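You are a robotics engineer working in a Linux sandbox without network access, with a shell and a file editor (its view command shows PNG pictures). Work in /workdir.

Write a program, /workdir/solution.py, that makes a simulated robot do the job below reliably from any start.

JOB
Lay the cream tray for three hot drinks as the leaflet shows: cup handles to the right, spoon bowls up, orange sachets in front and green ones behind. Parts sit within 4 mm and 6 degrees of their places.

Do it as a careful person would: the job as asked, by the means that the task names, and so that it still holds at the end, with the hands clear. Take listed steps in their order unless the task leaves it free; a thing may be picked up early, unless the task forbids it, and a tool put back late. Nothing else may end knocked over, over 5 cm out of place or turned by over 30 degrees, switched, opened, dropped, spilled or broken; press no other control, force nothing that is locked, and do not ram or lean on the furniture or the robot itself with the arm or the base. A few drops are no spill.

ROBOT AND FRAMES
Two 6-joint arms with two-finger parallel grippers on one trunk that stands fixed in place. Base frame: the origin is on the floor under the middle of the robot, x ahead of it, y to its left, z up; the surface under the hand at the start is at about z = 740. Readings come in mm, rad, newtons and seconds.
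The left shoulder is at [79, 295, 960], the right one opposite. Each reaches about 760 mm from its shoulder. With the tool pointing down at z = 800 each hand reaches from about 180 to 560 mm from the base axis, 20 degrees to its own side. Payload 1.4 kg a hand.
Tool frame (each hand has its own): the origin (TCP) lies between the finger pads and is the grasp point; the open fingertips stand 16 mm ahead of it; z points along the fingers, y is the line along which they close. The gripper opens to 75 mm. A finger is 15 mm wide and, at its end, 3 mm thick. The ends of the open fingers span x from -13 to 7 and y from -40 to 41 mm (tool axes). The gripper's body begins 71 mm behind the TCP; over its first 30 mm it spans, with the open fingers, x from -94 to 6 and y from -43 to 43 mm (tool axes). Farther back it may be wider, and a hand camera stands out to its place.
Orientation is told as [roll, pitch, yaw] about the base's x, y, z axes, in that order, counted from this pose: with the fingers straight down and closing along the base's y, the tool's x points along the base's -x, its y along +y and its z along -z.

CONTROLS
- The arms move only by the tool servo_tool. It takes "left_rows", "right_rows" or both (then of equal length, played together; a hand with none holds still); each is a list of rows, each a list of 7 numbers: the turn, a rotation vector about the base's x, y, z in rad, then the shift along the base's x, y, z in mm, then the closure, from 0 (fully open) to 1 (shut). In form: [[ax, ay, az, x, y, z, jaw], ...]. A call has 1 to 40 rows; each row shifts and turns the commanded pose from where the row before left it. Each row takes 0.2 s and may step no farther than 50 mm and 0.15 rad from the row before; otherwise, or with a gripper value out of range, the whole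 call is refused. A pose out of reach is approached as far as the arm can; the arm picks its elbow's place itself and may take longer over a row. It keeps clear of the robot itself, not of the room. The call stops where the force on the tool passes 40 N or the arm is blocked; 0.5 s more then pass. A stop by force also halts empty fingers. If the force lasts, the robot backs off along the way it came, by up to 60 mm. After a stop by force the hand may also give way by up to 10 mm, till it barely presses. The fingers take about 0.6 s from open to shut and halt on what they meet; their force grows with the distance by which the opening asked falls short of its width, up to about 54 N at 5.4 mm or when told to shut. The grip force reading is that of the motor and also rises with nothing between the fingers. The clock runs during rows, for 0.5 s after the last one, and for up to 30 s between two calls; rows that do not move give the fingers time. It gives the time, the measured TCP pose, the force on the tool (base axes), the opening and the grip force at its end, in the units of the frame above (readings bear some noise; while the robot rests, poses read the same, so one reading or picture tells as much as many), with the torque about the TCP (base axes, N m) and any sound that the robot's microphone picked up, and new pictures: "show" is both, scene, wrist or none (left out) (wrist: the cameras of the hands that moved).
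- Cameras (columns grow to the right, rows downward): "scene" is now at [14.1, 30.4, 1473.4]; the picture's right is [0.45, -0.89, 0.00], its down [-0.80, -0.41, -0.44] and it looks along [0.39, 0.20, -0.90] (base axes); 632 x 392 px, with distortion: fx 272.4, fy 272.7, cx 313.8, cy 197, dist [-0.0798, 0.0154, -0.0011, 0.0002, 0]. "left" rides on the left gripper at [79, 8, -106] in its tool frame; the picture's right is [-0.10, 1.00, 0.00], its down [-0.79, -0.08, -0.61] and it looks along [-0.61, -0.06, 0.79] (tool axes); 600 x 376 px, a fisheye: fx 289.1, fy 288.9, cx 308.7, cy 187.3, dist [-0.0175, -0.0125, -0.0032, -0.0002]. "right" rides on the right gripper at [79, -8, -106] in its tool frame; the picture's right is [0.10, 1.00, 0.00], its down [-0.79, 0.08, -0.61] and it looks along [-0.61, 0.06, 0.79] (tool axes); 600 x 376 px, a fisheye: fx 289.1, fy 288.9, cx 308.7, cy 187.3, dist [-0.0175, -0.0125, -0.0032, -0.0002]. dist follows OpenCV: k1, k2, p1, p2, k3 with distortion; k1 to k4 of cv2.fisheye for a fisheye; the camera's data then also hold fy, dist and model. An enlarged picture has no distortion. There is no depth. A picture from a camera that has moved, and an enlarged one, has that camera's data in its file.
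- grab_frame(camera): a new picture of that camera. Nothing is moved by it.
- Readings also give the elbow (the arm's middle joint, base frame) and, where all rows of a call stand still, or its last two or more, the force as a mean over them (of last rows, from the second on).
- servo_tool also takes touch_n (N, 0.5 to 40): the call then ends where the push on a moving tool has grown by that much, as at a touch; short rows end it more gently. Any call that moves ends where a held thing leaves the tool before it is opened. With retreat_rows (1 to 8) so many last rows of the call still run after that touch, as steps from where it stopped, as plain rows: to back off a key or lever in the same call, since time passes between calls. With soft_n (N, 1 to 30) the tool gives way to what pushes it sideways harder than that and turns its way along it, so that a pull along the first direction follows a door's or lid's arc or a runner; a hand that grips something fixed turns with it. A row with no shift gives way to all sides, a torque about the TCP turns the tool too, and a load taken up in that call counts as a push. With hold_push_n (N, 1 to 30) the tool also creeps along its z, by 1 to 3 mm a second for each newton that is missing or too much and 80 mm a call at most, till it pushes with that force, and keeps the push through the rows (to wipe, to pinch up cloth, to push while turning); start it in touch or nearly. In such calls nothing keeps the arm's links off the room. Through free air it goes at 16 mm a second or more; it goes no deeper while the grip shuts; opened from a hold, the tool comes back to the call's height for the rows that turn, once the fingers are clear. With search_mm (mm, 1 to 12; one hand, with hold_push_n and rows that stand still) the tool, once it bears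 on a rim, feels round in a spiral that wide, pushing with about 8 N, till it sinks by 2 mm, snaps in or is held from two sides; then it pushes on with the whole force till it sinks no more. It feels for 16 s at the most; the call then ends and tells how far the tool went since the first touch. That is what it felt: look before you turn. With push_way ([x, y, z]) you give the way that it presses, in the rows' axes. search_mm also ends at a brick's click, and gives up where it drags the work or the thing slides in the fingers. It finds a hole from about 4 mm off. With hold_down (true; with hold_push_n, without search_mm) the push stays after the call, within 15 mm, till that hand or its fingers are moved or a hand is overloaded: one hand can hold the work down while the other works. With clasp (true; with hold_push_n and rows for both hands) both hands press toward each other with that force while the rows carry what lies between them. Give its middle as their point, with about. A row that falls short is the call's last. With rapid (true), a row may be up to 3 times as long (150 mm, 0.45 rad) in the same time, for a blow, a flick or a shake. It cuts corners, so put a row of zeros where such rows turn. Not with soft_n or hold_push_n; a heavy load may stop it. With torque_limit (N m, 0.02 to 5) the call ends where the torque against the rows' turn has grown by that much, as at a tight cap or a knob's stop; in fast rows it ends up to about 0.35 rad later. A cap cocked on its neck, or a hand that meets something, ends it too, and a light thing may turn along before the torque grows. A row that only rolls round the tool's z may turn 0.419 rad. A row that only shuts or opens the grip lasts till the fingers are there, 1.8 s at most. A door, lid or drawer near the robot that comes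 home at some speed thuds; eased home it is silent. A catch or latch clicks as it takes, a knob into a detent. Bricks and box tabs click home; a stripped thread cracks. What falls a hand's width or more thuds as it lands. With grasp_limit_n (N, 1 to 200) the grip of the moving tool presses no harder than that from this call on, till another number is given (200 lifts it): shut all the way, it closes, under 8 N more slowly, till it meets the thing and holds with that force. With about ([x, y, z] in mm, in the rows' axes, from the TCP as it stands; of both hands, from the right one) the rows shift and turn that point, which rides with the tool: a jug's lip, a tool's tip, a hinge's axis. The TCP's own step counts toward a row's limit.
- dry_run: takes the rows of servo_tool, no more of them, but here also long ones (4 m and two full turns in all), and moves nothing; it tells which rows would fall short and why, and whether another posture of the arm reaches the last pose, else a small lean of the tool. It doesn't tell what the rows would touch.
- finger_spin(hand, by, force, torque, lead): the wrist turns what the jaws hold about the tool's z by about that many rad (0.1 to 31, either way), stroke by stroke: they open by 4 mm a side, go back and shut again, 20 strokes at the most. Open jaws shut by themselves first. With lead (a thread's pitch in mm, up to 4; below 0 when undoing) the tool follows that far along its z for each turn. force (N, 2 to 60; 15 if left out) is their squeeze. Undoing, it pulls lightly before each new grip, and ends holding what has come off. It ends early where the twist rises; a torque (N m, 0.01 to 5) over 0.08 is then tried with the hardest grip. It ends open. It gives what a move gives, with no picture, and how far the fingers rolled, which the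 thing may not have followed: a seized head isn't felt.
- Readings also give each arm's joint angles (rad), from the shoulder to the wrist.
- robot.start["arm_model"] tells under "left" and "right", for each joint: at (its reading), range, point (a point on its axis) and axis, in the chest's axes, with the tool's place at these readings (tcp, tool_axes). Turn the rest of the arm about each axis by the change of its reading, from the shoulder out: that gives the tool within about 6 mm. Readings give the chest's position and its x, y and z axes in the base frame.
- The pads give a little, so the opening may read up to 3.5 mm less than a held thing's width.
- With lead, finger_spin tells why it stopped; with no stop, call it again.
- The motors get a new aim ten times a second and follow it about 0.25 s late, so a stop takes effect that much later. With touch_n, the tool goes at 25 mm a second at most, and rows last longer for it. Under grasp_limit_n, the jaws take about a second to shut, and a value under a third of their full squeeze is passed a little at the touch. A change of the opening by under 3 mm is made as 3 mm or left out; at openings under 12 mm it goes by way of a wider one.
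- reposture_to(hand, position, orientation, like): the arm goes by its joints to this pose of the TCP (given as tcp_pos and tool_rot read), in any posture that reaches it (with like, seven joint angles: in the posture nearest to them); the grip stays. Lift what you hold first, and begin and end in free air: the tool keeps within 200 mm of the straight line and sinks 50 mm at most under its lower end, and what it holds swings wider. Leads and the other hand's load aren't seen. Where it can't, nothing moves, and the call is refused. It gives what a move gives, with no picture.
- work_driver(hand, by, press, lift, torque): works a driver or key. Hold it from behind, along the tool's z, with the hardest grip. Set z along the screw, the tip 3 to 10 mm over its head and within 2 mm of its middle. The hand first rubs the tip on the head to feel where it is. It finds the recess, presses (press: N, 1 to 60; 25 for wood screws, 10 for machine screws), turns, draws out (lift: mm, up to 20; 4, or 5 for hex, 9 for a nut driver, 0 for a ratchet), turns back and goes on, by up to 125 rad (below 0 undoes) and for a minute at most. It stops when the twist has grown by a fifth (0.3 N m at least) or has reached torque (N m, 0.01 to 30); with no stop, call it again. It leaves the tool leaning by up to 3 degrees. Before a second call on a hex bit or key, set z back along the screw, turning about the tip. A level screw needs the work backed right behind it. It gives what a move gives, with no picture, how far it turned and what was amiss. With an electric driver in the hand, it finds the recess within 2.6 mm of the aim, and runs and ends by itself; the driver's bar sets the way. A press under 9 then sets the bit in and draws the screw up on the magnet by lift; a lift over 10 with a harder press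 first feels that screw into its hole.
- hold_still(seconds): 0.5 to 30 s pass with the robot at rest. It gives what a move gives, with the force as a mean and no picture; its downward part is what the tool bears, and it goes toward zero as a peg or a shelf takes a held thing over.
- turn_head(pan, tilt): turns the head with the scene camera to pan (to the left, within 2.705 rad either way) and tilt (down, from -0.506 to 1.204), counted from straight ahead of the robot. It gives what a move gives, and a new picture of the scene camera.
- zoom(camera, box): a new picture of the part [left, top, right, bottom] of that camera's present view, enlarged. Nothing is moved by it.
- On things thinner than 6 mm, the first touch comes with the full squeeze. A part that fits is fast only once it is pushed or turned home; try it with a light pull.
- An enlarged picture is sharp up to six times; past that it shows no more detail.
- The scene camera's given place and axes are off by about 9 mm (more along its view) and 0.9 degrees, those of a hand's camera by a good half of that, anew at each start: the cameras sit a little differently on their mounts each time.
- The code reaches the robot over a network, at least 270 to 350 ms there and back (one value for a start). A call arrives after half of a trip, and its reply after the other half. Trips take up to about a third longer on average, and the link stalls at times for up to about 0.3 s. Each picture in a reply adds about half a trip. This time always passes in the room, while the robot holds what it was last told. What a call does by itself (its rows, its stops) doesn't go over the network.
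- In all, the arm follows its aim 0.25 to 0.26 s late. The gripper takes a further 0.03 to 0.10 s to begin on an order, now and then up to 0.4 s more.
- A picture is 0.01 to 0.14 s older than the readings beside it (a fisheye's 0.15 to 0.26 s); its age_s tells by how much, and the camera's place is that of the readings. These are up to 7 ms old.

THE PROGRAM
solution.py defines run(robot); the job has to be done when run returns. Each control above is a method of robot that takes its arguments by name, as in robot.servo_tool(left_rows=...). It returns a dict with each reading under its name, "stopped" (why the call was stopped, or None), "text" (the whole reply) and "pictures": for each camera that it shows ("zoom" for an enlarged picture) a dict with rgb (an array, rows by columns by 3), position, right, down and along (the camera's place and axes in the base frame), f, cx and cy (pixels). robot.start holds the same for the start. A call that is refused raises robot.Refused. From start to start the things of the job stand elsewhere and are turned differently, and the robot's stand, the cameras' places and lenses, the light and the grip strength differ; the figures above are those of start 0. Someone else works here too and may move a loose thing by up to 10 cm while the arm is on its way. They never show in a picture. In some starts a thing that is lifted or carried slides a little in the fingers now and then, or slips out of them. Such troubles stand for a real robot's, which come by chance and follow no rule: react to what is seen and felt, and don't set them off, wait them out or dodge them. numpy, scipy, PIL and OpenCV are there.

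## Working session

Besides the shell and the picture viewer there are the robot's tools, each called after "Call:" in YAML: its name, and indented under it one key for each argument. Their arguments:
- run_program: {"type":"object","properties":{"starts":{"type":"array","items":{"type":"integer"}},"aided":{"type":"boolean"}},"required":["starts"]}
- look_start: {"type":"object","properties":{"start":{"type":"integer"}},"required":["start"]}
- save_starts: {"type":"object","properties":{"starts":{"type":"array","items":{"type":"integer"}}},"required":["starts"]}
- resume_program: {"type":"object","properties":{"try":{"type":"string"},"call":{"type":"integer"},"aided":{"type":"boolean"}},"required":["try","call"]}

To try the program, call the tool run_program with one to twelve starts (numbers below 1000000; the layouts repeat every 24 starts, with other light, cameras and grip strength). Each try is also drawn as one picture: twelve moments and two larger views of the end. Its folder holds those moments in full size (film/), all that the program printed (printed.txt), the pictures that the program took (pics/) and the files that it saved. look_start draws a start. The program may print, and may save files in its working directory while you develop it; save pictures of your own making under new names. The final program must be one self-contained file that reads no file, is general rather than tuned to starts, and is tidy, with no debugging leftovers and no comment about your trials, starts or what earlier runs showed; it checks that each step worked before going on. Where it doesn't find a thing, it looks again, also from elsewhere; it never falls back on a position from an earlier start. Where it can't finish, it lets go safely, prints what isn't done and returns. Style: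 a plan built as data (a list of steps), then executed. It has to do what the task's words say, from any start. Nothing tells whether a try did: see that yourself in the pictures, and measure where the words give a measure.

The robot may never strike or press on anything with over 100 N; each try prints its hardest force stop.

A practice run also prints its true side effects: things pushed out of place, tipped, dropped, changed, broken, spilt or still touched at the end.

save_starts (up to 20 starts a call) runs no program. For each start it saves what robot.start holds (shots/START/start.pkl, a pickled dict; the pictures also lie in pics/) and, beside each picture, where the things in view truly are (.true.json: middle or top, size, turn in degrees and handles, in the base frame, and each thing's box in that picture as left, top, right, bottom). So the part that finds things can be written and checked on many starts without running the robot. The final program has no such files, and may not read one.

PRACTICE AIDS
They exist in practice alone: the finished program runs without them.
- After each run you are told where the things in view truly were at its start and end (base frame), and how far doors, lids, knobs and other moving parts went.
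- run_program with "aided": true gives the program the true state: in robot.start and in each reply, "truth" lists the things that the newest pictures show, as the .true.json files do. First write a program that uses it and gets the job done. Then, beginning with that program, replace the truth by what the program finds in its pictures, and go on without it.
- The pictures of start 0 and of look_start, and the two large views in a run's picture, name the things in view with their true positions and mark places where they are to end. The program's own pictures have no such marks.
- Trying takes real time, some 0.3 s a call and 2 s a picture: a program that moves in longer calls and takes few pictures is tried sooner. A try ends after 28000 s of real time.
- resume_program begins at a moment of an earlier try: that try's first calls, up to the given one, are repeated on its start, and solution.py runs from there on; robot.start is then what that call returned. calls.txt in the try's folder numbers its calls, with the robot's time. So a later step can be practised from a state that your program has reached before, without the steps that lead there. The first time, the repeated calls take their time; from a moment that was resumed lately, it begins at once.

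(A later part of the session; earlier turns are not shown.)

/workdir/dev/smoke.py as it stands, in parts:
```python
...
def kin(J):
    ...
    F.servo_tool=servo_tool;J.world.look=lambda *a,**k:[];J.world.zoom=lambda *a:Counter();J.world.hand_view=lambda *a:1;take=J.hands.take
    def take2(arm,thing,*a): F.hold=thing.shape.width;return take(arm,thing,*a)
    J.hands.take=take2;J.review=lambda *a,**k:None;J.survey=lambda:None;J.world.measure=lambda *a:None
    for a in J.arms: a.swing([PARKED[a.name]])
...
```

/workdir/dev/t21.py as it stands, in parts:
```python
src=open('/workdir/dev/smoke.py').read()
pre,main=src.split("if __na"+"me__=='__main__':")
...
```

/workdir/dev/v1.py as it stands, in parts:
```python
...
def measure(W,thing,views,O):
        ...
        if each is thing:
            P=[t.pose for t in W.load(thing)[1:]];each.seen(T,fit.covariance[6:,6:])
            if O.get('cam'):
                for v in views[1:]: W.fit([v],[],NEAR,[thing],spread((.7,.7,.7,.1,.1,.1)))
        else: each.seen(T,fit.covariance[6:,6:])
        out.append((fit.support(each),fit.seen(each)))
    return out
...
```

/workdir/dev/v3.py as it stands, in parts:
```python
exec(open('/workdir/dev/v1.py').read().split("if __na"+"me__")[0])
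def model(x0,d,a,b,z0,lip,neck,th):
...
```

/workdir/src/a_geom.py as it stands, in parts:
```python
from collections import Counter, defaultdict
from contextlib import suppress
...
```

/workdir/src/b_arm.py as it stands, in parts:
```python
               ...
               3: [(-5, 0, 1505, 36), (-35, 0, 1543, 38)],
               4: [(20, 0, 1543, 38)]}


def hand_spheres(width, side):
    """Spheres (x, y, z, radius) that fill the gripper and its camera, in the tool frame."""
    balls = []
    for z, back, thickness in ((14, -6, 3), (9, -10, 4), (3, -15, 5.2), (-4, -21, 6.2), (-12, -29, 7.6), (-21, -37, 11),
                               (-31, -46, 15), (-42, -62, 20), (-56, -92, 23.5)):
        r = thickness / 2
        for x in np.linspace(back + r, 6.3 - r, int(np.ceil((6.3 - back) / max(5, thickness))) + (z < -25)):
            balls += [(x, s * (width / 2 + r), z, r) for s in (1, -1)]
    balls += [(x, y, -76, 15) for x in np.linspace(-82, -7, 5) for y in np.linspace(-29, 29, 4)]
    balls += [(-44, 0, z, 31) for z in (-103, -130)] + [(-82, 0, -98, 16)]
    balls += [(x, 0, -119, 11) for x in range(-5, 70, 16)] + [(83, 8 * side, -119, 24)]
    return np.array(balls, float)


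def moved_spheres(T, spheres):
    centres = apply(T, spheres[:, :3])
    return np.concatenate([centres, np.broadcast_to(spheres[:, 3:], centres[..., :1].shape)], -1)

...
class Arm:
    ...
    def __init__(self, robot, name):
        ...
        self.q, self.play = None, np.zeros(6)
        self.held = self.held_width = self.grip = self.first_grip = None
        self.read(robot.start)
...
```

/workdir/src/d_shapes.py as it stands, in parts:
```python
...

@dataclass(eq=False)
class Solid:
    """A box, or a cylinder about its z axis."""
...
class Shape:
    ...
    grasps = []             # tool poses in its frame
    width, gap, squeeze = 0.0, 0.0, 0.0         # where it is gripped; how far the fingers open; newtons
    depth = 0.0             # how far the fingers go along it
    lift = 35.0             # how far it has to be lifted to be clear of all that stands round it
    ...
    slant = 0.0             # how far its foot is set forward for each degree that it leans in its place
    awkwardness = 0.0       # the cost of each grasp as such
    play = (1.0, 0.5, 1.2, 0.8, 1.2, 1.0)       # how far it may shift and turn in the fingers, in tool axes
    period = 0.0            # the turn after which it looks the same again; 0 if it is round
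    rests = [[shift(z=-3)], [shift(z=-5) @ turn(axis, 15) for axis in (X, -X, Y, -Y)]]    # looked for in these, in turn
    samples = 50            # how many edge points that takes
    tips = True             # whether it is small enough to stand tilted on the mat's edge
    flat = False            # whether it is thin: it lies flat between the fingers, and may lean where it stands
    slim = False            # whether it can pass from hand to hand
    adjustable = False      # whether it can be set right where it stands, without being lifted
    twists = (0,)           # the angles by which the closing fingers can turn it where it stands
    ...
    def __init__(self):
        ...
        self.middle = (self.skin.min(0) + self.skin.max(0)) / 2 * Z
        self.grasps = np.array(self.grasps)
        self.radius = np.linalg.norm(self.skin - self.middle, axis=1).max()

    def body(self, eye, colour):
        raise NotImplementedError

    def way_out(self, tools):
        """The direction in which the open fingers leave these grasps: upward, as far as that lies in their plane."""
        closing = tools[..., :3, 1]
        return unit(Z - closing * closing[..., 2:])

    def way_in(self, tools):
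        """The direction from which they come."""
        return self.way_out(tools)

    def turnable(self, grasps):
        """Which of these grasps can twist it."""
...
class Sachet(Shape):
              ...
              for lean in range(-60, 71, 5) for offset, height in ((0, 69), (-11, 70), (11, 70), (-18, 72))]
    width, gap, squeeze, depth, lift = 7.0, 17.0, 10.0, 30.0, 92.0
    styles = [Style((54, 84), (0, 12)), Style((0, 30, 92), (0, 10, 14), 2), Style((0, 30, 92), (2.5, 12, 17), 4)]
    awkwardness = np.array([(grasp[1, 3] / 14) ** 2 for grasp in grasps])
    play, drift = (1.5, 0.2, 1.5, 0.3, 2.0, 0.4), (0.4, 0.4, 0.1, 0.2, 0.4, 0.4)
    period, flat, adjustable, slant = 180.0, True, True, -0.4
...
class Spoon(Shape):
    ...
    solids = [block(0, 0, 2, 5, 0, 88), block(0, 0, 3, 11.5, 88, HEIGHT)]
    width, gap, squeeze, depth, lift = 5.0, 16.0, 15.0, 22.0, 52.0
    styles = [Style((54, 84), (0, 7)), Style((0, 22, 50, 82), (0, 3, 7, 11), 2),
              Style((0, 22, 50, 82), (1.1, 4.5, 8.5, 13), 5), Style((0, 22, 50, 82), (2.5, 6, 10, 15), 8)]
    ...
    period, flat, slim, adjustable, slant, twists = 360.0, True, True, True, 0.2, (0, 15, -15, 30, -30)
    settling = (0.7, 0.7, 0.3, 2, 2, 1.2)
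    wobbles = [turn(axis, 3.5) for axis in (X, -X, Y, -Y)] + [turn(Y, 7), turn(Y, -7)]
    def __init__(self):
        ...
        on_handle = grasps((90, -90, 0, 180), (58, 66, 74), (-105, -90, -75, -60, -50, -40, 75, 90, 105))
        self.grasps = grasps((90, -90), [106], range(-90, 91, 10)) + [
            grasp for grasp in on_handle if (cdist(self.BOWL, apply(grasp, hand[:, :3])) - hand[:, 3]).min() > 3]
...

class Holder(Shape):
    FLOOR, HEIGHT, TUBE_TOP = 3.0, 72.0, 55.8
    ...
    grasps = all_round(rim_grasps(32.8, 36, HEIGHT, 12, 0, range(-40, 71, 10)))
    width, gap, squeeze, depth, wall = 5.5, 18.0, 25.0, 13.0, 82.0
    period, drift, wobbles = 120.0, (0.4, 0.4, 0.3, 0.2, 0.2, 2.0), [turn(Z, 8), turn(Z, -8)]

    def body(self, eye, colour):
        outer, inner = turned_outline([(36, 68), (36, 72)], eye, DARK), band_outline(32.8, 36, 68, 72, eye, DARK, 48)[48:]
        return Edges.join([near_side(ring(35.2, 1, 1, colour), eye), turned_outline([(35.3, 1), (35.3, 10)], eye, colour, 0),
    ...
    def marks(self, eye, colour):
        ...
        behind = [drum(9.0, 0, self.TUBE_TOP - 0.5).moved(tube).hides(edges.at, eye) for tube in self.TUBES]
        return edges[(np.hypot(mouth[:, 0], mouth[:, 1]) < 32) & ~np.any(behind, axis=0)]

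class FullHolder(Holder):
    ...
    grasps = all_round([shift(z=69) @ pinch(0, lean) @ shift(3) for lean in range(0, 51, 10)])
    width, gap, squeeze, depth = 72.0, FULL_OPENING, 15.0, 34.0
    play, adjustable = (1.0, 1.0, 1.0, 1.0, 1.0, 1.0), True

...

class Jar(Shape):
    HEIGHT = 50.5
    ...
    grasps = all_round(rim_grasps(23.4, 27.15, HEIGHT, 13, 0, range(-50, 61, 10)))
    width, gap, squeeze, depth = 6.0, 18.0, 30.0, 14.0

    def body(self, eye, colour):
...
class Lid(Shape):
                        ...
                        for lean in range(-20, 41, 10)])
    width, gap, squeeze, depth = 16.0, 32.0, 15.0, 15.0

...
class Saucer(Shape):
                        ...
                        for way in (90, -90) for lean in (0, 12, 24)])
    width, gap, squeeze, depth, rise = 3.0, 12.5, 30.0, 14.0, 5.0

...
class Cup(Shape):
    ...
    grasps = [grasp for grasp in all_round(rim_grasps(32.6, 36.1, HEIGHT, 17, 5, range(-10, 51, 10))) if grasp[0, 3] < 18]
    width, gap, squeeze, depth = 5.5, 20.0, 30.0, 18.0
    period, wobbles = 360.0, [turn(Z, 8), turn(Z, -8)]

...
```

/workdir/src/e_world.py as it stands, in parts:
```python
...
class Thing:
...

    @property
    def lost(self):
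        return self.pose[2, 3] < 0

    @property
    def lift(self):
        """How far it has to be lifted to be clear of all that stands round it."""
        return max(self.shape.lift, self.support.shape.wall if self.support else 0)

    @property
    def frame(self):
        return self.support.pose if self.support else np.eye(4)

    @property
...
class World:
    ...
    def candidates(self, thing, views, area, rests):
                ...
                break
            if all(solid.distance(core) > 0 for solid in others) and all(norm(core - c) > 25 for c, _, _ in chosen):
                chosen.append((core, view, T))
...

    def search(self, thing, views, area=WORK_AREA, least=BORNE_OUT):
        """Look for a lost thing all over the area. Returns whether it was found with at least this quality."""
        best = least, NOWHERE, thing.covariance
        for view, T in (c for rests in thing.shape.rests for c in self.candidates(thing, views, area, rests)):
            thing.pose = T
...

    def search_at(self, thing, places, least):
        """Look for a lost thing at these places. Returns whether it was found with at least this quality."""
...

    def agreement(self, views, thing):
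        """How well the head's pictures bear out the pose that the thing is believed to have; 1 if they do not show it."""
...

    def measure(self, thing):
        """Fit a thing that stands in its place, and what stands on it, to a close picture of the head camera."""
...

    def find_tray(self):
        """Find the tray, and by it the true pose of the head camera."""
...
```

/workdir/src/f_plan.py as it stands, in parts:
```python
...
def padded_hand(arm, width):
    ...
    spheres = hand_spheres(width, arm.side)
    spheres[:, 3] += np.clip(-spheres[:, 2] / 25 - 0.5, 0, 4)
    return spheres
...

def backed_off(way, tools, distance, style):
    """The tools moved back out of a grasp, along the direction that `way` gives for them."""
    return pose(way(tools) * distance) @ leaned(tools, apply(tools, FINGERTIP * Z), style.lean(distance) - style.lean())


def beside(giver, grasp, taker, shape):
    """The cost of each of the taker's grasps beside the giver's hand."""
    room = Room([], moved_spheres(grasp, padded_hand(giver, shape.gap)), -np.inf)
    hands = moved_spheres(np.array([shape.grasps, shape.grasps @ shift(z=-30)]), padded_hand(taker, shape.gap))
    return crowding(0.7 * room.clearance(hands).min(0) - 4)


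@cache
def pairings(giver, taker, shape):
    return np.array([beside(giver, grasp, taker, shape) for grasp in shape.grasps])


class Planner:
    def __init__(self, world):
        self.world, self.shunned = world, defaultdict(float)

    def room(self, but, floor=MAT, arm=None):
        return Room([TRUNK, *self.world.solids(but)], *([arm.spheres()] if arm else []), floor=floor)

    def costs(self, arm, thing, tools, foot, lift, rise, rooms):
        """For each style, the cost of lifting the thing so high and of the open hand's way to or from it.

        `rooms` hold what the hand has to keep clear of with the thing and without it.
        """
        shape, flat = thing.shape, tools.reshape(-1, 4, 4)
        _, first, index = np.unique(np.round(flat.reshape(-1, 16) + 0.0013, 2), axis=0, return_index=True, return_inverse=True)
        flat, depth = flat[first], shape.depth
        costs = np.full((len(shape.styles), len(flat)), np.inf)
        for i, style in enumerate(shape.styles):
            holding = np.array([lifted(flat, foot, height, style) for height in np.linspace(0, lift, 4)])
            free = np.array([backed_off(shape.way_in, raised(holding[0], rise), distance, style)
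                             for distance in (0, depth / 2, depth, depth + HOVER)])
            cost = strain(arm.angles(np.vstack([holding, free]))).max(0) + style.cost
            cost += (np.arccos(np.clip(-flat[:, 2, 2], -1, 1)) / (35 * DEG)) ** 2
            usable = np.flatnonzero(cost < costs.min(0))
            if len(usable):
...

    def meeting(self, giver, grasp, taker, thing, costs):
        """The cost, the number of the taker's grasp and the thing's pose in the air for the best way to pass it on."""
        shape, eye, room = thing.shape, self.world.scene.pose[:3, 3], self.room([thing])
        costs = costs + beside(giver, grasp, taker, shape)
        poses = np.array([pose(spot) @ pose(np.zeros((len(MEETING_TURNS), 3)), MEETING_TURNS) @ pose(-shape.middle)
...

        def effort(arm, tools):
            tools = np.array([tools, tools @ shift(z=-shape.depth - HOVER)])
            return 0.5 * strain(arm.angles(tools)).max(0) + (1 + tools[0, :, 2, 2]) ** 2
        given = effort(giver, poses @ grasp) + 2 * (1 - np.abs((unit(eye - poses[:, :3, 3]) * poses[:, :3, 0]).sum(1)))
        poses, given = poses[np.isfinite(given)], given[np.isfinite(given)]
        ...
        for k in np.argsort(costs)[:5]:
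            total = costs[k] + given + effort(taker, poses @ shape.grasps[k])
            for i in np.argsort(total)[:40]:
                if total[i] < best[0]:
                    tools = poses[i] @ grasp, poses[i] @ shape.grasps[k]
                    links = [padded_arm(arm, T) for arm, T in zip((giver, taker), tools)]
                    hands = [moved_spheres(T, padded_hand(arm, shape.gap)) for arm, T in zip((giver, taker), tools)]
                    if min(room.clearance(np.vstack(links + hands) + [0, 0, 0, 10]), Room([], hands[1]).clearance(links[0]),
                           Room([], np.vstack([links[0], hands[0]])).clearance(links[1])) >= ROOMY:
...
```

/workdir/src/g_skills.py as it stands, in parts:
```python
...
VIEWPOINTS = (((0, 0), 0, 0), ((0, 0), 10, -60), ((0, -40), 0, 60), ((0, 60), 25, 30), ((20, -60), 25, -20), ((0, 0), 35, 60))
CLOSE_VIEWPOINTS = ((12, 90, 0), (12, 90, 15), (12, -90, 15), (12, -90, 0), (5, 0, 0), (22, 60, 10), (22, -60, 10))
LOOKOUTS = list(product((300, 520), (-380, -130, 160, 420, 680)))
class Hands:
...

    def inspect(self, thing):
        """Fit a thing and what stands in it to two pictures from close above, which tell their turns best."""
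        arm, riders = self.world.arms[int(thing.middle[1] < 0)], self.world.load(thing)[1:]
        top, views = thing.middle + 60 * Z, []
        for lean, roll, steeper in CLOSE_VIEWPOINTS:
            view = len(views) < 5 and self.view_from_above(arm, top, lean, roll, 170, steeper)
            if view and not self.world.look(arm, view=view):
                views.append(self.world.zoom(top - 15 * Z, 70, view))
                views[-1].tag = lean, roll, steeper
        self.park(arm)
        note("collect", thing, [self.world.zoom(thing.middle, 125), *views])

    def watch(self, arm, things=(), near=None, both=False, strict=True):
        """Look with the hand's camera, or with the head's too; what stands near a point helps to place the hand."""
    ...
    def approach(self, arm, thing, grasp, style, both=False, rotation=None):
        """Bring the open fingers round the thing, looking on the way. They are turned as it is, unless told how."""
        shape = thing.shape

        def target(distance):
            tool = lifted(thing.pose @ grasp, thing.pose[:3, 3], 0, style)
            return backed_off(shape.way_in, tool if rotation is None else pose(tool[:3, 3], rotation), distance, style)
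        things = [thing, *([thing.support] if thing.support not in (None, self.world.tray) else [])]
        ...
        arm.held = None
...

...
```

```bash
cd /workdir; python3 - <<'E'
s=open('dev/v1.py').read()
s=s.replace("        else: each.seen(T,fit.covariance[6:,6:])\n","""        else:
            each.seen(T,fit.covariance[6:,6:])
            if O.get('second'): each.covariance=spread(O['second']);fit=W.fit(views[1:],[each],O.get('r2',NEAR))
""")
open('dev/v1.py','w').write(s)
E
(python3 dev/v1.py "[dict(tags=[A,B],second=(.5,.5,.2,.4,.4,4)),dict(tags=[A,B],cam=1,second=(.5,.5,.2,.4,.4,4),r2=(4,3,2.5,2.5))]" > /tmp/a.txt & python3 dev/v1.py "[dict(tags=[A,B,C],second=(.5,.5,.2,.4,.4,4)),dict(tags=[A,D],second=(.5,.5,.2,.4,.4,4))]"  > /tmp/b.txt; wait); cat /tmp/a.txt /tmp/b.txt
```

```text
{'tags': [(12, 90, 15), (12, -90, 15)], 'second': (0.5, 0.5, 0.2, 0.4, 0.4, 4)}
   B 37 [-0.3 -0.2 -1.  -0.5  0.8 40.8] [0.5 0.4 1.7 0.8] [1.9 1.2 4.8 2.4] 0.63
   R 30 [ 0.6  0.1  0.5  0.1  0.7 40.5] [0.6 0.4 1.2 0.5] [1.6 0.8 4.6 1.4] 0.42
   L 18 [ 0.4 -0.6 -0.4  0.1  0.7 39.6] [0.8 0.7 1.1 0.8] [1.6 2.5 2.9 2.6] 0.62
   H 37 [  0.7  -0.   -0.    0.    0.6 460.2] [0.6 0.4 0.5 0. ] [1.9 1.2 1.5 0. ] 0.47
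57.594104290008545
{'tags': [(12, 90, 15), (12, -90, 15)], 'cam': 1, 'second': (0.5, 0.5, 0.2, 0.4, 0.4, 4), 'r2': (4, 3, 2.5, 2.5)}
   B 37 [-0.3 -0.2 -0.9 -0.4  0.7 40.8] [0.6 0.5 1.4 0.7] [1.7 1.3 4.4 1.8] 0.6
   R 30 [ 0.6  0.1  0.5  0.1  0.7 40.6] [0.6 0.5 0.8 0.5] [1.8 1.4 1.9 1.4] 0.57
   L 18 [ 0.4 -0.4 -0.7  0.1  0.7 39.8] [0.8 0.5 0.9 0.6] [1.6 1.3 2.3 1.1] 0.65
   H 37 [  0.7  -0.   -0.    0.    0.6 460.2] [0.6 0.4 0.5 0. ] [1.9 1.2 1.5 0. ] 0.47
63.67144322395325
{'tags': [(12, 90, 15), (12, -90, 15), (12, 90, 0)], 'second': (0.5, 0.5, 0.2, 0.4, 0.4, 4)}
   B 37 [-0.4 -0.2 -1.1 -0.4  0.7 63.5] [0.6 0.5 2.2 0.7] [1.9 1.2 5.5 1.7] 0.62
   R 30 [ 0.6  0.2  0.2  0.   0.7 64.6] [0.6 0.4 0.8 0.4] [1.9 0.9 1.9 1.2] 0.58
   L 18 [ 0.3 -0.5  0.8 -0.   0.7 64.3] [0.8 0.5 1.2 0.4] [1.5 1.4 3.6 0.9] 0.61
   H 37 [  0.6  -0.   -0.    0.    0.5 613.6] [0.6 0.4 0.6 0. ] [1.9 1.2 1.6 0. ] 0.45
79.20019483566284
{'tags': [(12, 90, 15), (22, 60, 10)], 'second': (0.5, 0.5, 0.2, 0.4, 0.4, 4)}
   B 37 [-0.6 -0.  -1.7 -0.2  0.7 38.1] [0.9 0.6 2.  0.9] [4.4 1.3 5.  3.6] 0.52
   R 30 [ 0.5  0.3 -0.   0.1  0.8 39.1] [0.6 0.4 1.2 0.5] [1.5 0.9 2.8 1.1] 0.62
   L 18 [ 0.3 -0.4 -0.4  0.2  0.8 40.2] [0.9 0.5 1.3 0.7] [1.5 1.1 4.2 2.3] 0.65
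   H 37 [  0.5   0.2   0.1   0.    0.6 409.1] [0.7 0.5 1.  0. ] [1.9 1.2 2.1 0. ] 0.51
54.926276206970215
```

```bash
cd /workdir; cp -r src src_bak_0500; cat dev/ed.py; cat > dev/e.py <<'E'
from ed import *
# ---------------------------------------------------------------- arm
cut('src/b_arm.py','def hand_spheres','def moved_spheres','''def hand_spheres(width, side):
    """Spheres (x, y, z, radius) that fill the gripper and its camera, in the tool frame, for one opening or many."""
    fingers = [(x, s * thickness / 2, z, thickness / 2) for z, back, thickness in FINGER_PROFILE for s in (1, -1)
               for x in np.linspace(back + thickness / 2, 6.3 - thickness / 2,
                                    int(np.ceil((6.3 - back) / max(5, thickness))) + (z < -25))]
    body = [(x, y, -76, 15) for x in np.linspace(-82, -7, 5) for y in np.linspace(-29, 29, 4)]
    body += [(-44, 0, z, 31) for z in (-103, -130)] + [(-82, 0, -98, 16)]
    body += [(x, 0, -119, 11) for x in range(-5, 70, 16)] + [(83, 8 * side, -119, 24)]
    sides = np.r_[np.sign(fingers)[:, 1], np.zeros(len(body))]
    return np.array(fingers + body) + np.multiply.outer(width, np.outer(sides / 2, [0, 1, 0, 0]))


''')
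sub('src/b_arm.py',('''               4: [(20, 0, 1543, 38)]}
''','''               4: [(20, 0, 1543, 38)]}
FINGER_PROFILE = ((14, -6, 3), (9, -10, 4), (3, -15, 5.2), (-4, -21, 6.2), (-12, -29, 7.6), (-21, -37, 11), (-31, -46, 15),
                  (-42, -62, 20), (-56, -92, 23.5))     # at each z: the x of its back, and its thickness
'''),
("""apply(T, spheres[:, :3])
    return np.concatenate([centres, np.broadcast_to(spheres[:, 3:],""","""apply(T, spheres[..., :3])
    return np.concatenate([centres, np.broadcast_to(spheres[..., 3:],"""),
("self.held = self.held_width = self.grip = self.first_grip = None","self.held = self.held_width = self.grip = self.first_grip = self.clasp = None"))
# ---------------------------------------------------------------- shapes
sub('src/d_shapes.py',
('''@dataclass
class Style:''','''def low_grasps(heights, tilts, reach):
    """Grasps from above on a thing that lies with its -x side up; the fingertips pass its axis by `reach`."""
    return [shift(z=height) @ turn(Y, -90) @ turn(Z, way) @ tip_at((0, 0, 6 * abs(np.sin(tilt * DEG)) - reach), pinch(0, tilt * s))
            for height, tilt, (way, s) in product(heights, tilts, ((0, 1), (180, -1)))]


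def on_its_side(height, middle, step, tilt=90):
    """Poses of a fallen thing, every so many degrees round, with its middle at this height."""
    return [upright(0, 0, height, heading) @ turn(Y, tilt) @ shift(z=-middle) for heading in range(0, 360, step)]


@dataclass
class Clasp:
    """How the fingers meet a thing, at one grasp or at many. The directions are in tool axes."""
    width: np.ndarray       # of the thing between them
    gap: np.ndarray         # how far they open
    way_in: np.ndarray      # the side from which they come
    way_out: np.ndarray     # and that to which they leave


@dataclass
class Style:'''),
('''    width, gap, squeeze = 0.0, 0.0, 0.0         # where it is gripped; how far the fingers open; newtons
''','''    low_grasps = []         # further ones for when it has fallen over
    width, breadth = 0.0, 0.0                   # where it is mostly gripped, and right across
    slack, squeeze = 0.0, 0.0                   # how much wider the fingers open; with how many newtons they hold
'''),
('''    awkwardness = 0.0       # the cost of each grasp as such
''',''),
('''    samples = 50 ''','''    falls = []              # and in these when it may have fallen over
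    samples = 50 '''),
('''    slim = False            # whether it can pass from hand to hand
''','''    slim = False            # whether it is long and light: it goes into a narrow hole, and may pass from hand to hand
'''),
('''        self.grasps = np.array(self.grasps)
''','''        self.grasps, self.low_grasps = (np.reshape(grasps, (-1, 4, 4)) for grasps in (self.grasps, self.low_grasps))
'''))
cut('src/d_shapes.py','    def way_out(self, tools):\n        """The direction in which','    def turnable','''    def across(self, grasps):
        """Which of these grasps span its whole breadth."""
        return np.zeros(grasps.shape[:-2], bool)

    def clasp(self, grasps):
        """The fingers come and go along its axis, as far as that lies in their plane, or else lengthwise."""
        across = self.across(grasps)
        width = np.where(across, self.breadth, self.width)
        way = np.where((across | self.slim)[..., None], -Z, unit(grasps[..., 2, :3] * [1, 0, 1]))
        return Clasp(width, np.minimum(width + self.slack, FULL_OPENING), way, way)

    def awkwardness(self, grasps):
        """The cost of these grasps as such."""
        return 3.0 * self.across(grasps)

''')
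sub('src/d_shapes.py',
("    width, gap, squeeze, depth, lift = 7.0, 17.0, 10.0, 30.0, 92.0\n","""    low_grasps = low_grasps((30, 41, 52), range(-30, 31, 15), -0.5)
    rests, falls = [], [on_its_side(8, 41, 8)]
    width, breadth, slack, squeeze, depth, lift = 7.0, 59.0, 10.0, 10.0, 30.0, 92.0
"""),
("    awkwardness = np.array([(grasp[1, 3] / 14) ** 2 for grasp in grasps])\n",""),
("""    def body(self, eye, colour):
        face, openness""","""    def across(self, grasps):
        return np.abs(grasps[..., 1, 1]) > 0.6

    def awkwardness(self, grasps):
        return np.where(self.across(grasps), 3, (grasps[..., 1, 3] / 14) ** 2)

    def body(self, eye, colour):
        face, openness"""),
("    width, gap, squeeze, depth, lift = 5.0, 16.0, 15.0, 22.0, 52.0\n","""    low_grasps = low_grasps((25, 37, 49, 61, 72), range(-30, 31, 15), -1.0)
    rests, falls = [], [on_its_side(7, 61, 6)]
    width, breadth, slack, squeeze, depth, lift = 5.0, 22.5, 11.0, 15.0, 22.0, 52.0
"""),
("settling = (0.7, 0.7, 0.3, 2, 2, 1.2)","settling = (1.5, 1.5, 0.3, 2, 2, 4)"),
("""        self.grasps = grasps((90, -90), [106], range(-90, 91, 10)) + [""","""        on_edges = [shift(-1.5) @ grasp for grasp in grasps((0, 180), [105], range(-30, 61, 10))]
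        self.grasps = grasps((90, -90), [106], range(-90, 91, 10)) + on_edges + ["""),
("""    def way_out(self, tools):
        return -tools[..., :3, 2]
""","""    def across(self, grasps):
        return (np.abs(grasps[..., 1, 1]) > 0.6) & (grasps[..., 2, 3] > 95)
"""),
("class Holder(Shape):",'''class Can(Shape):
    """A straight vessel. It is taken by its rim, or by its sides when it has fallen over."""

    def across(self, grasps):
        return np.abs((grasps[..., :3, 1] * grasps[..., :3, 3]).sum(-1)) < 12


class Holder(Can):'''),
("    width, gap, squeeze, depth, wall = 5.5, 18.0, 25.0, 13.0, 82.0\n","""    low_grasps, falls = low_grasps((36, 46), range(20, 61, 10), 9), [on_its_side(33, 36, 15)]
    width, breadth, slack, squeeze, depth, wall = 5.5, 71.0, 12.5, 25.0, 13.0, 82.0
"""),
("band_outline(32.8, 36, 68, 72, eye, DARK, 48)[48:]","band_outline(32.8, 36, 68, 72, eye, ANY, 48)[48:]"),
("        return edges[(np.hypot(mouth[:, 0], mouth[:, 1]) < 32) & ~np.any(behind, axis=0)]","        return edges[(np.hypot(mouth[:, 0], mouth[:, 1]) < 32) & ~np.any(behind, axis=0) & (eye[2] > self.HEIGHT)]"),
("    width, gap, squeeze, depth = 72.0, FULL_OPENING, 15.0, 34.0\n","    breadth, squeeze, depth = 72.0, 15.0, 34.0\n"),
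("""    def way_in(self, tools):
        return unit(np.cross(Z, tools[..., :3, 1]) + 0.35 * Z)
""","""    def clasp(self, grasps):
        up = unit(grasps[..., 2, :3] * [1, 0, 1])
        return replace(super().clasp(grasps), way_in=unit(np.cross(up, Y) + 0.35 * up), way_out=up)
"""),
("class Jar(Shape):","class Jar(Can):"),
("    width, gap, squeeze, depth = 6.0, 18.0, 30.0, 14.0\n","""    low_grasps, falls = low_grasps((22, 32), range(20, 61, 10), 8), [on_its_side(24, 25, 15)]
    width, breadth, slack, squeeze, depth = 6.0, 54.3, 12.0, 30.0, 14.0
"""),
("width, gap, squeeze, depth = 16.0, 32.0,","width, slack, squeeze, depth = 16.0, 16.0,"),
("width, gap, squeeze, depth, rise = 3.0, 12.5,","width, slack, squeeze, depth, rise = 3.0, 9.5,"),
("    width, gap, squeeze, depth = 5.5, 20.0, 30.0, 18.0\n","    falls = [on_its_side(32, 26, 15, 80)]\n    width, slack, squeeze, depth = 5.5, 14.5, 30.0, 18.0\n"),
)
# ---------------------------------------------------------------- world
sub('src/e_world.py',
('''    @property
    def lift(self):''','''    @property
    def fallen(self):
        return tilt_of(self.pose) > 50

    @property
    def grasps(self):
        """Its shape's grasps and, if it has fallen over, those from above."""
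        up = self.pose[2, :3]
        low = turn(Z, np.arctan2(-up[1], -up[0]) / DEG) @ self.shape.low_grasps
        return np.vstack([self.shape.grasps, low]) if self.fallen else self.shape.grasps

    @property
    def lift(self):'''),
("if all(solid.distance(core) > 0 for solid in others)","if all(solid.distance(core) > -6 for solid in others)"),
('''    def search(self, thing, views, area=WORK_AREA, least=BORNE_OUT):
        """Look for a lost thing all over the area. Returns whether it was found with at least this quality."""
        best = least, NOWHERE, thing.covariance
        for view, T in (c for rests in thing.shape.rests for c in self.candidates(thing, views, area, rests)):''',
'''    def search(self, thing, views, area=WORK_AREA, least=BORNE_OUT, fallen=True):
        """Look for a lost thing all over the area. Returns whether it was found with at least this quality."""
        best, tiers = (least, NOWHERE, thing.covariance), thing.shape.rests + thing.shape.falls * fallen
        for view, T in (c for rests in tiers for c in self.candidates(thing, views, area, rests)):'''))
cut('src/e_world.py','    def search_at','    def agreement','''    def search_at(self, thing, places):
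        """Look for a lost thing at these places. Returns the best fit's quality, pose and support; it stays lost."""
        best = 0.0, NOWHERE, None
        for place in places:
            T = place.nearest(thing.last)
            thing.put(T, (3, 3, 0.5, 3, 3, 8), place.support)
            view = self.close_up(thing)
            self.face(view, thing)
            quality = self.quality(view, thing, self.fit([view], [thing], WIDE))
            note("  sought at", thing.name, T[:3, 3], quality)
            best = max(best, (quality, thing.pose, place.support), key=lambda b: b[0])
        thing.put(NOWHERE, FOUND)
        return best

''')
cut('src/e_world.py','    def measure','    def find_tray','''    def measure(self, thing, hand_views=()):
        """Fit a thing, and what stands on it, to a close picture of the head camera and to any of a hand's."""
        views, load = [self.zoom(thing.middle, 125), *hand_views], self.load(thing)
        for each in load:
            before, attempts, starts = (each.local, each.covariance), [], self.starts(each, views)
            for start in starts:
                each.local, each.covariance = start, spread(FOUND if each.fallen else each.shape.settling)
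                fit = self.fit(views, [each], WIDE if hand_views else WIDE[1:])
                attempts.append((fit.support(each) - 2.5 * bool(attempts) / max(fit.seen(each), 1), fit, each.pose))
            _, fit, T = max(attempts, key=lambda attempt: attempt[0])
            each.local, each.covariance = before
            if fit.seen(each) >= SEEN_IN_PART and fit.support(each) > BORNE_OUT - 0.1 * bool(hand_views):
                each.seen(T, fit.covariance[6:, 6:])
                for view in hand_views if each is thing else ():
                    self.fit([view], [], NEAR, [thing], spread(REST_SPREAD))
            note("measure", each, fit, attempts)
        record(self, views[0], views[1:], load, [each.pose for each in load])

    def starts(self, thing, views):
        """The believed pose of a thing on its support, and others that a fit would not reach from there."""
        believed, shape = thing.local, thing.shape
        starts = [believed @ wobble for wobble in (np.eye(4), *shape.wobbles)]
        if thing.fallen:
            sight = unit(thing.middle - views[0].pose[:3, 3])
            starts = [pose(far * sight) @ believed @ turn(Z, roll) for far in (0, -9, 9, 18) for roll in (0, 180)[:1 + shape.slim]]
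        elif shape.slim and len(views) > 1:
            starts.append(believed @ turn(Z, 180))
        elif not shape.flat and shape.period and len(self.load(thing)) == 1:
            self.face(views[0], thing)
            starts.append(thing.local)
            thing.local = believed
        return starts

''')
# ---------------------------------------------------------------- planner
sub('src/f_plan.py',("    spheres[:, 3] += np.clip(-spheres[:, 2] / 25 - 0.5, 0, 4)","    spheres[..., 3] += np.clip(-spheres[..., 2] / 25 - 0.5, 0, 4)"))
cut('src/f_plan.py','def backed_off','    def meeting','''def backed_off(way, tools, distance, style):
    """The tools moved back out of a grasp, in a direction that is given in their own axes."""
    return leaned(tools, apply(tools, FINGERTIP * Z), style.lean(distance) - style.lean()) + (
        tools @ pose(way * distance) - tools)


@cache
def beside(giver, grasp, taker, shape):
    """The cost of each of the taker's grasps beside the giver's hand, whose grasp is given as a tuple."""
    grasp = np.reshape(grasp, (4, 4))
    room = Room([], moved_spheres(grasp, padded_hand(giver, shape.clasp(grasp).gap)), -np.inf)
    clasp = shape.clasp(shape.grasps)
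    hands = moved_spheres(np.array([shape.grasps, shape.grasps @ pose(30 * clasp.way_in)]), padded_hand(taker, clasp.gap))
    return crowding(0.7 * room.clearance(hands).min(0) - 4) + shape.awkwardness(shape.grasps)


class Planner:
    def __init__(self, world):
        self.world, self.failures = world, []

    def room(self, but, floor=MAT, arm=None):
        return Room([TRUNK, *self.world.solids(but)], *([arm.spheres()] if arm else []), floor=floor)

    def costs(self, arm, shape, poses, grasps, lift, rise, rooms):
        """By the style, the pose and the grasp: the cost of lifting a thing so high and of the open hand's way.

        `rooms` hold what the hand has to keep clear of with the thing and without it.
        """
        tools, foot, depth = (poses[:, None] @ grasps).reshape(-1, 4, 4), poses[0, :3, 3], shape.depth
        _, first, index = np.unique(np.round(tools.reshape(-1, 16) + 0.0013, 2), axis=0, return_index=True, return_inverse=True)
        tools, clasp = tools[first], shape.clasp(grasps[first % len(grasps)])
        costs = np.full((len(shape.styles), len(tools)), np.inf)
        for i, style in enumerate(shape.styles[:1 if tilt_of(poses[0]) > 50 else None]):
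            holding = np.array([lifted(tools, foot, height, style) for height in np.linspace(0, lift, 4)])
            free = np.array([backed_off(clasp.way_in, raised(holding[0], rise), distance, style)
                             for distance in (0, depth / 2, depth, depth + HOVER)])
            cost = strain(arm.angles(np.vstack([holding, free]))).max(0) + style.cost
            cost += (np.arccos(np.clip(-tools[:, 2, 2], -1, 1)) / (35 * DEG)) ** 2
            usable = np.flatnonzero(cost < costs.min(0))
            if len(usable):
                gaps = [rooms[0].clearance(moved_spheres(holding[:, usable], padded_hand(arm, clasp.width[usable]))),
                        rooms[1].clearance(moved_spheres(free[:, usable], padded_hand(arm, clasp.gap[usable]))),
                        rooms[0].clearance(padded_arm(arm, holding[::3, usable]))]
                costs[i, usable] = cost[usable] + crowding(np.vstack(gaps).min(0))
        return costs[:, index.ravel()].reshape(len(costs), len(poses), len(grasps))

    def taking(self, arm, thing, grasps):
        """Costs by the style, the twist and the grasp."""
        shape, T = thing.shape, thing.pose
        floor = min(MAT, apply(T, shape.skin)[:, 2].min() + 18 * np.sin(tilt_of(T) * DEG) * (not thing.fallen))
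        twists = np.array(shape.twists[:None if tilt_of(T) < 8 else 1])[:, None]
        twisting = np.where(shape.turnable(grasps) | (twists == 0), (twists / 20) ** 2, np.inf)
        rooms = self.room(self.world.load(thing), floor), self.room([thing], floor)
        poses = T @ np.array([turn(Z, twist) for twist in twists])
        return self.costs(arm, shape, poses, grasps, thing.lift, 0.0, rooms) + twisting

    def leaving(self, arm, thing, place, grasps):
        """Costs by the style, the place's turn and the grasp."""
        room = self.room(self.world.load(thing))
        return self.costs(arm, thing.shape, place.poses(), grasps, place.lift, thing.shape.rise, (room, room))

    def reluctance(self, arm, thing, grasps):
        """The cost of grasps that are awkward, or like one with which a move of this thing went wrong."""
        return thing.shape.awkwardness(grasps) + sum(
            3 * np.exp(4 * (np.trace(grasps[:, :3, :3] @ move.grasp[:3, :3].T, axis1=1, axis2=2) - 3))
            for move in self.failures if move.arm is arm and move.thing is thing)

    def adjustment(self, arm, thing, place):
        """The arm's best move that sets a thing right where it stands."""
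        shape, rooms = thing.shape, (self.room(self.world.load(thing)), self.room([thing]))
        seat, grasps = place.nearest(thing.pose), shape.grasps
        poses, lift = (seat[None], 0) if shape.flat else (np.array([seat, thing.pose]), shape.depth)
        costs = self.costs(arm, shape, poses, grasps, lift, 0, rooms).max(1) + self.reluctance(arm, thing, grasps)
        if shape.flat:      # a pinch mends nothing that lies in the fingers' plane, and one on the edges no twist
            miss, closing = difference(seat @ pose(shape.middle), thing.pose @ pose(shape.middle)), (seat @ grasps)[:, :3, 1]
            left = np.linalg.norm([*np.cross(closing, miss[:3]).T, closing @ miss[3:] / 1.5, grasps[:, 1, 1] * miss[5]], axis=0)
            costs += np.where(left < 3.2, left ** 2, np.inf)
        costs = costs[[not style.lean() for style in shape.styles]]
        i, k = np.unravel_index(costs.argmin(), costs.shape)
        return Move(costs[i, k], thing, arm, grasps[k], place, in_place=shape.styles[i])

    def route(self, thing, place, stations):
        """The next move: straight to the place if that goes well, else to a station or through the other hand."""
        arms, shape, grasps = self.world.arms, thing.shape, thing.grasps
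        passable, usual = shape.slim or shape.flat and thing.fallen, len(shape.grasps)
        first = np.array([self.taking(arm, thing, grasps).min((0, 1)) + self.reluctance(arm, thing, grasps) for arm in arms])
        last = np.array([self.leaving(arm, thing, place, grasps).min((0, 1)) for arm in arms])
        goals, ends = [place], [last]
        for station in stations if (first + last).min() > 9 else ():
            there = np.full((len(station.poses()), *first.shape), np.inf)
            for i, usable in enumerate(np.isfinite(np.minimum(first, last)) | passable):
                if usable.any():
                    there[:, i, usable] = self.leaving(arms[i], thing, station, grasps[usable]).min(0)
            for k, costs in enumerate(there):
                turned = replace(station, pose=station.pose @ turn(Z, k * station.period), period=360)
                goals.append(turned if station.period else station)
                second = (costs + last + shape.awkwardness(grasps))[:, :usual].min()
                ends.append(costs + (12 if shape.slim else 5) + min(second, 30 if thing.fallen else np.inf))
        ends = np.array(ends)
        goal, i, k = np.unravel_index((first + ends).argmin(), ends.shape)
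        best = Move((first + ends).min(), thing, arms[i], grasps[k], goals[goal])
        for i, (giver, taker) in enumerate((arms, arms[::-1]) if passable and best.cost > 9 else ()):
            onward = ends[:, 1 - i, :usual]
            bounds = [(first[i, k] + (onward + beside(giver, tuple(grasps[k].flat), taker, shape)).min() + 4, k)
                      for k in np.flatnonzero(first[i] + onward.min() < best.cost)]
            for bound, k in sorted(bounds)[:8]:
                if bound < best.cost:
                    cost, j, _ = self.meeting(giver, grasps[k], taker, thing, onward.min(0))
                    best = min(best, Move(first[i, k] + cost + 4, thing, giver, grasps[k], goals[onward[:, j].argmin()], True))
        return best

''')
sub('src/f_plan.py',
("costs = costs + beside(giver, grasp, taker, shape)","costs = costs + beside(giver, tuple(grasp.flat), taker, shape)"),
("""        def effort(arm, tools):
            tools = np.array([tools, tools @ shift(z=-shape.depth - HOVER)])
""","""        def effort(arm, grasp):
            tools = poses @ np.array([grasp, grasp @ pose(shape.clasp(grasp).way_in * (shape.depth + HOVER))])[:, None]
"""),
("effort(giver, poses @ grasp)","effort(giver, grasp)"),
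("effort(taker, poses @ shape.grasps[k])","effort(taker, shape.grasps[k])"),
("""                    tools = poses[i] @ grasp, poses[i] @ shape.grasps[k]
                    links = [padded_arm(arm, T) for arm, T in zip((giver, taker), tools)]
                    hands = [moved_spheres(T, padded_hand(arm, shape.gap)) for arm, T in zip((giver, taker), tools)]
""","""                    both = (giver, grasp), (taker, shape.grasps[k])
                    links = [padded_arm(arm, poses[i] @ g) for arm, g in both]
                    hands = [moved_spheres(poses[i] @ g, padded_hand(arm, shape.clasp(g).gap)) for arm, g in both]
"""))
# ---------------------------------------------------------------- skills
cut('src/g_skills.py','    def inspect','    def watch','''    def inspect(self, thing):
        """Measure a thing, and what stands in it, with two more pictures from close above."""
        arm, views = self.world.arms[int(thing.middle[1] < 0)], []
        point, steeper = (thing.middle, -25) if thing.fallen else (thing.middle + 45 * Z, 0)
        for lean, roll, steep in CLOSE_VIEWPOINTS:
            with suppress(NoWay):
                view = len(views) < 2 and self.view_from_above(arm, point, lean, roll, 185, steep + steeper)
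                if view and not self.world.look(arm, view=view):
                    views.append(self.world.zoom(point, 80 + 30 * thing.fallen, view))
        self.park(arm)
        self.world.measure(thing, views)

''')
sub('src/g_skills.py',
("CLOSE_VIEWPOINTS = ((12, 90, 0), (12, 90, 15), (12, -90, 15), (12, -90, 0), (5, 0, 0), (22, 60, 10), (22, -60, 10))",
 "CLOSE_VIEWPOINTS = ((12, 90, 15), (12, -90, 15), (22, 60, 10), (22, -60, 10), (12, 90, 0), (12, -90, 0), (5, 0, 0), (35, 0, 10))"),
("""        shape = thing.shape

        def target(distance):
            tool = lifted(thing.pose @ grasp, thing.pose[:3, 3], 0, style)
            return backed_off(shape.way_in,""","""        shape, arm.clasp = thing.shape, thing.shape.clasp(grasp)

        def target(distance):
            tool = lifted(thing.pose @ grasp, thing.pose[:3, 3], 0, style)
            return backed_off(arm.clasp.way_in,"""),
("        arm.open_to(shape.gap)\n        self.travel","        arm.open_to(arm.clasp.gap)\n        self.travel"),
("""        if not max(thing.shape.width - 4.5, 0.4) < arm.width < thing.shape.width + 4:
            raise Trouble(f"the {arm.name} hand did not get the {thing.name}")
""","""        if not max(arm.clasp.width - 4.5, 0.4) < arm.width < arm.clasp.width + 4:
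            raise Trouble(f"the {arm.name} hand did not get the {thing.name}")
        if thing.shape.flat and thing.shape.across(grasp):      # held by its edges, it keeps its twist
            grasp = turn(Z, yaw_of(inverse(thing.pose) @ arm.tool @ inverse(grasp))) @ grasp
"""),
("""        self.approach(arm, thing, twist @ grasp, style)
""","""        self.approach(arm, thing, twist @ grasp, style, rotation=(thing.pose @ grasp)[:3, :3] if thing.fallen else None)
        if thing.fallen and shape.flat:     # the fingertips go right down to what it lies on
            arm.follow([shift(z=-7) @ arm.command], 3)
            note("  pressed", arm.miss(thing.pose @ grasp), arm.force)
"""),
("""        arm.open_to(shape.gap, shape.rise)
""","""        arm.open_to(arm.clasp.gap, shape.rise)
"""),
("backed_off(shape.way_out, start, distance, shape.styles[0])","backed_off(arm.clasp.way_out, start, distance, shape.styles[0])"),
("arm.creep(lambda distance: backed_off(shape.way_out,","arm.creep(lambda distance: backed_off(arm.clasp.way_out,"),
("""        if arm.parked:
            return
        if not arm.held and arm.width < shape.gap - 2:
            arm.open_to(shape.gap)
""","""        if arm.parked:
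            return
        if not arm.held and arm.closure == 1:
            arm.open_to(arm.clasp.gap)
"""),
("            return backed_off(shape.way_out, start, distance, style)","            return backed_off(arm.clasp.way_out if arm.clasp else -Z, start, distance, style)"))
# ---------------------------------------------------------------- job
cut('src/h_run.py','    def find(','    def place(','''    def find(self, thing, views, least=BORNE_OUT):
        """Look for a lost thing: in the places near where it was, then round that spot, then everywhere."""
        world, spot = self.world, thing.last[:2, 3]
        places = [place for place in self.nests(thing) if norm(place.poses()[0][:2, 3] - spot) < 80]
        quality, T, support = world.search_at(thing, places)
        near = np.clip(spot + [[-150], [150]], *WORK_AREA)
        if quality > 0.8 or not world.search(thing, [world.zoom(np.r_[spot, MAT], 230)], near, max(least, quality)):
            if quality > least + 0.08:
                thing.put(T, SEEN_FROM_AFAR, support)
            else:
                world.search(thing, views, WORK_AREA, least)
        note("FOUND", thing.name, not thing.lost, thing.pose[:3, 3], tilt_of(thing.pose), thing.last[:3, 3])
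        return not thing.lost

''')
sub('src/h_run.py',
("            world.search(world.expect(*entry), views)","            world.search(world.expect(*entry), views, fallen=False)"),
(" and not self.find(thing, views) and not thing.shape.flat:"," and not self.find(thing, views):"),
("""        self.world.measure(thing)
        if len(load) > 1 and load[1].shape is SPOON:
            self.attempt(self.hands.inspect, thing)
""","""        closely = thing.fallen or load[-1].shape.slim and len(load) > 1
        if not (closely and self.attempt(self.hands.inspect, thing)):
            self.world.measure(thing)
"""),
("""        for thing in things:
            loaded =""","""        for thing in [thing for thing in things if thing.fallen] or things:
            if thing.fallen:
                self.measure(thing)
            loaded ="""),
("""            if thing.shape is SPOON:
                stations = [replace(place, period=30)]
""","""            if thing.shape is SPOON:
                stations = [replace(place, period=30)] + [nest for nest in stations if thing.fallen and nest.support.shape is STAND]
"""),
("thing.pose, 0.0, thing.lift, 15)","thing.pose, 0.0, thing.lift, 360 if thing.fallen else 15)"),
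("""                hands.planner.shun(move)
        except""","""                hands.planner.failures.append(move)
        except"""),
("            hands.planner.shun(move)\n            self.recover","            hands.planner.failures.append(move)\n            self.recover"))
sub('src/a_geom.py',("from collections import Counter, defaultdict","from collections import Counter"))
sub('dev/smoke.py',("F.hold=thing.shape.width","F.hold=float(arm.clasp.width)"),("J.world.measure=lambda *a:None","J.world.measure=lambda *a:None"))
E
cd dev; python3 e.py; cd ..; grep -n 'shape.gap\|way_out(\|way_in(\|shun\|pairings' src/*.py; time TRUE=1 python3 dev/smoke.py 13 0
```

```text
def sub(p,*pairs):
    p='/workdir/'+p;s=open(p).read()
    for a,b in pairs:
        assert s.count(a)==1,(p,a,s.count(a));s=s.replace(a,b)
    open(p,'w').write(s)
def cut(p,a,b,new):
    p='/workdir/'+p;s=open(p).read();i=s.index(a);j=s.index(b,i) if b else len(s);open(p,'w').write(s[:i]+new+s[j:])
13 13 [470 120] 890 [0.71 1.38] gsac11l psac11l osac16l gsac11l psac21r> psac10l osac20r> osac10l sspo20rH rel sspo26rH
0 0 [420 270] 761 [0.7  1.45]
real	0m56.347s
user	0m55.189s
sys	0m0.968s
```

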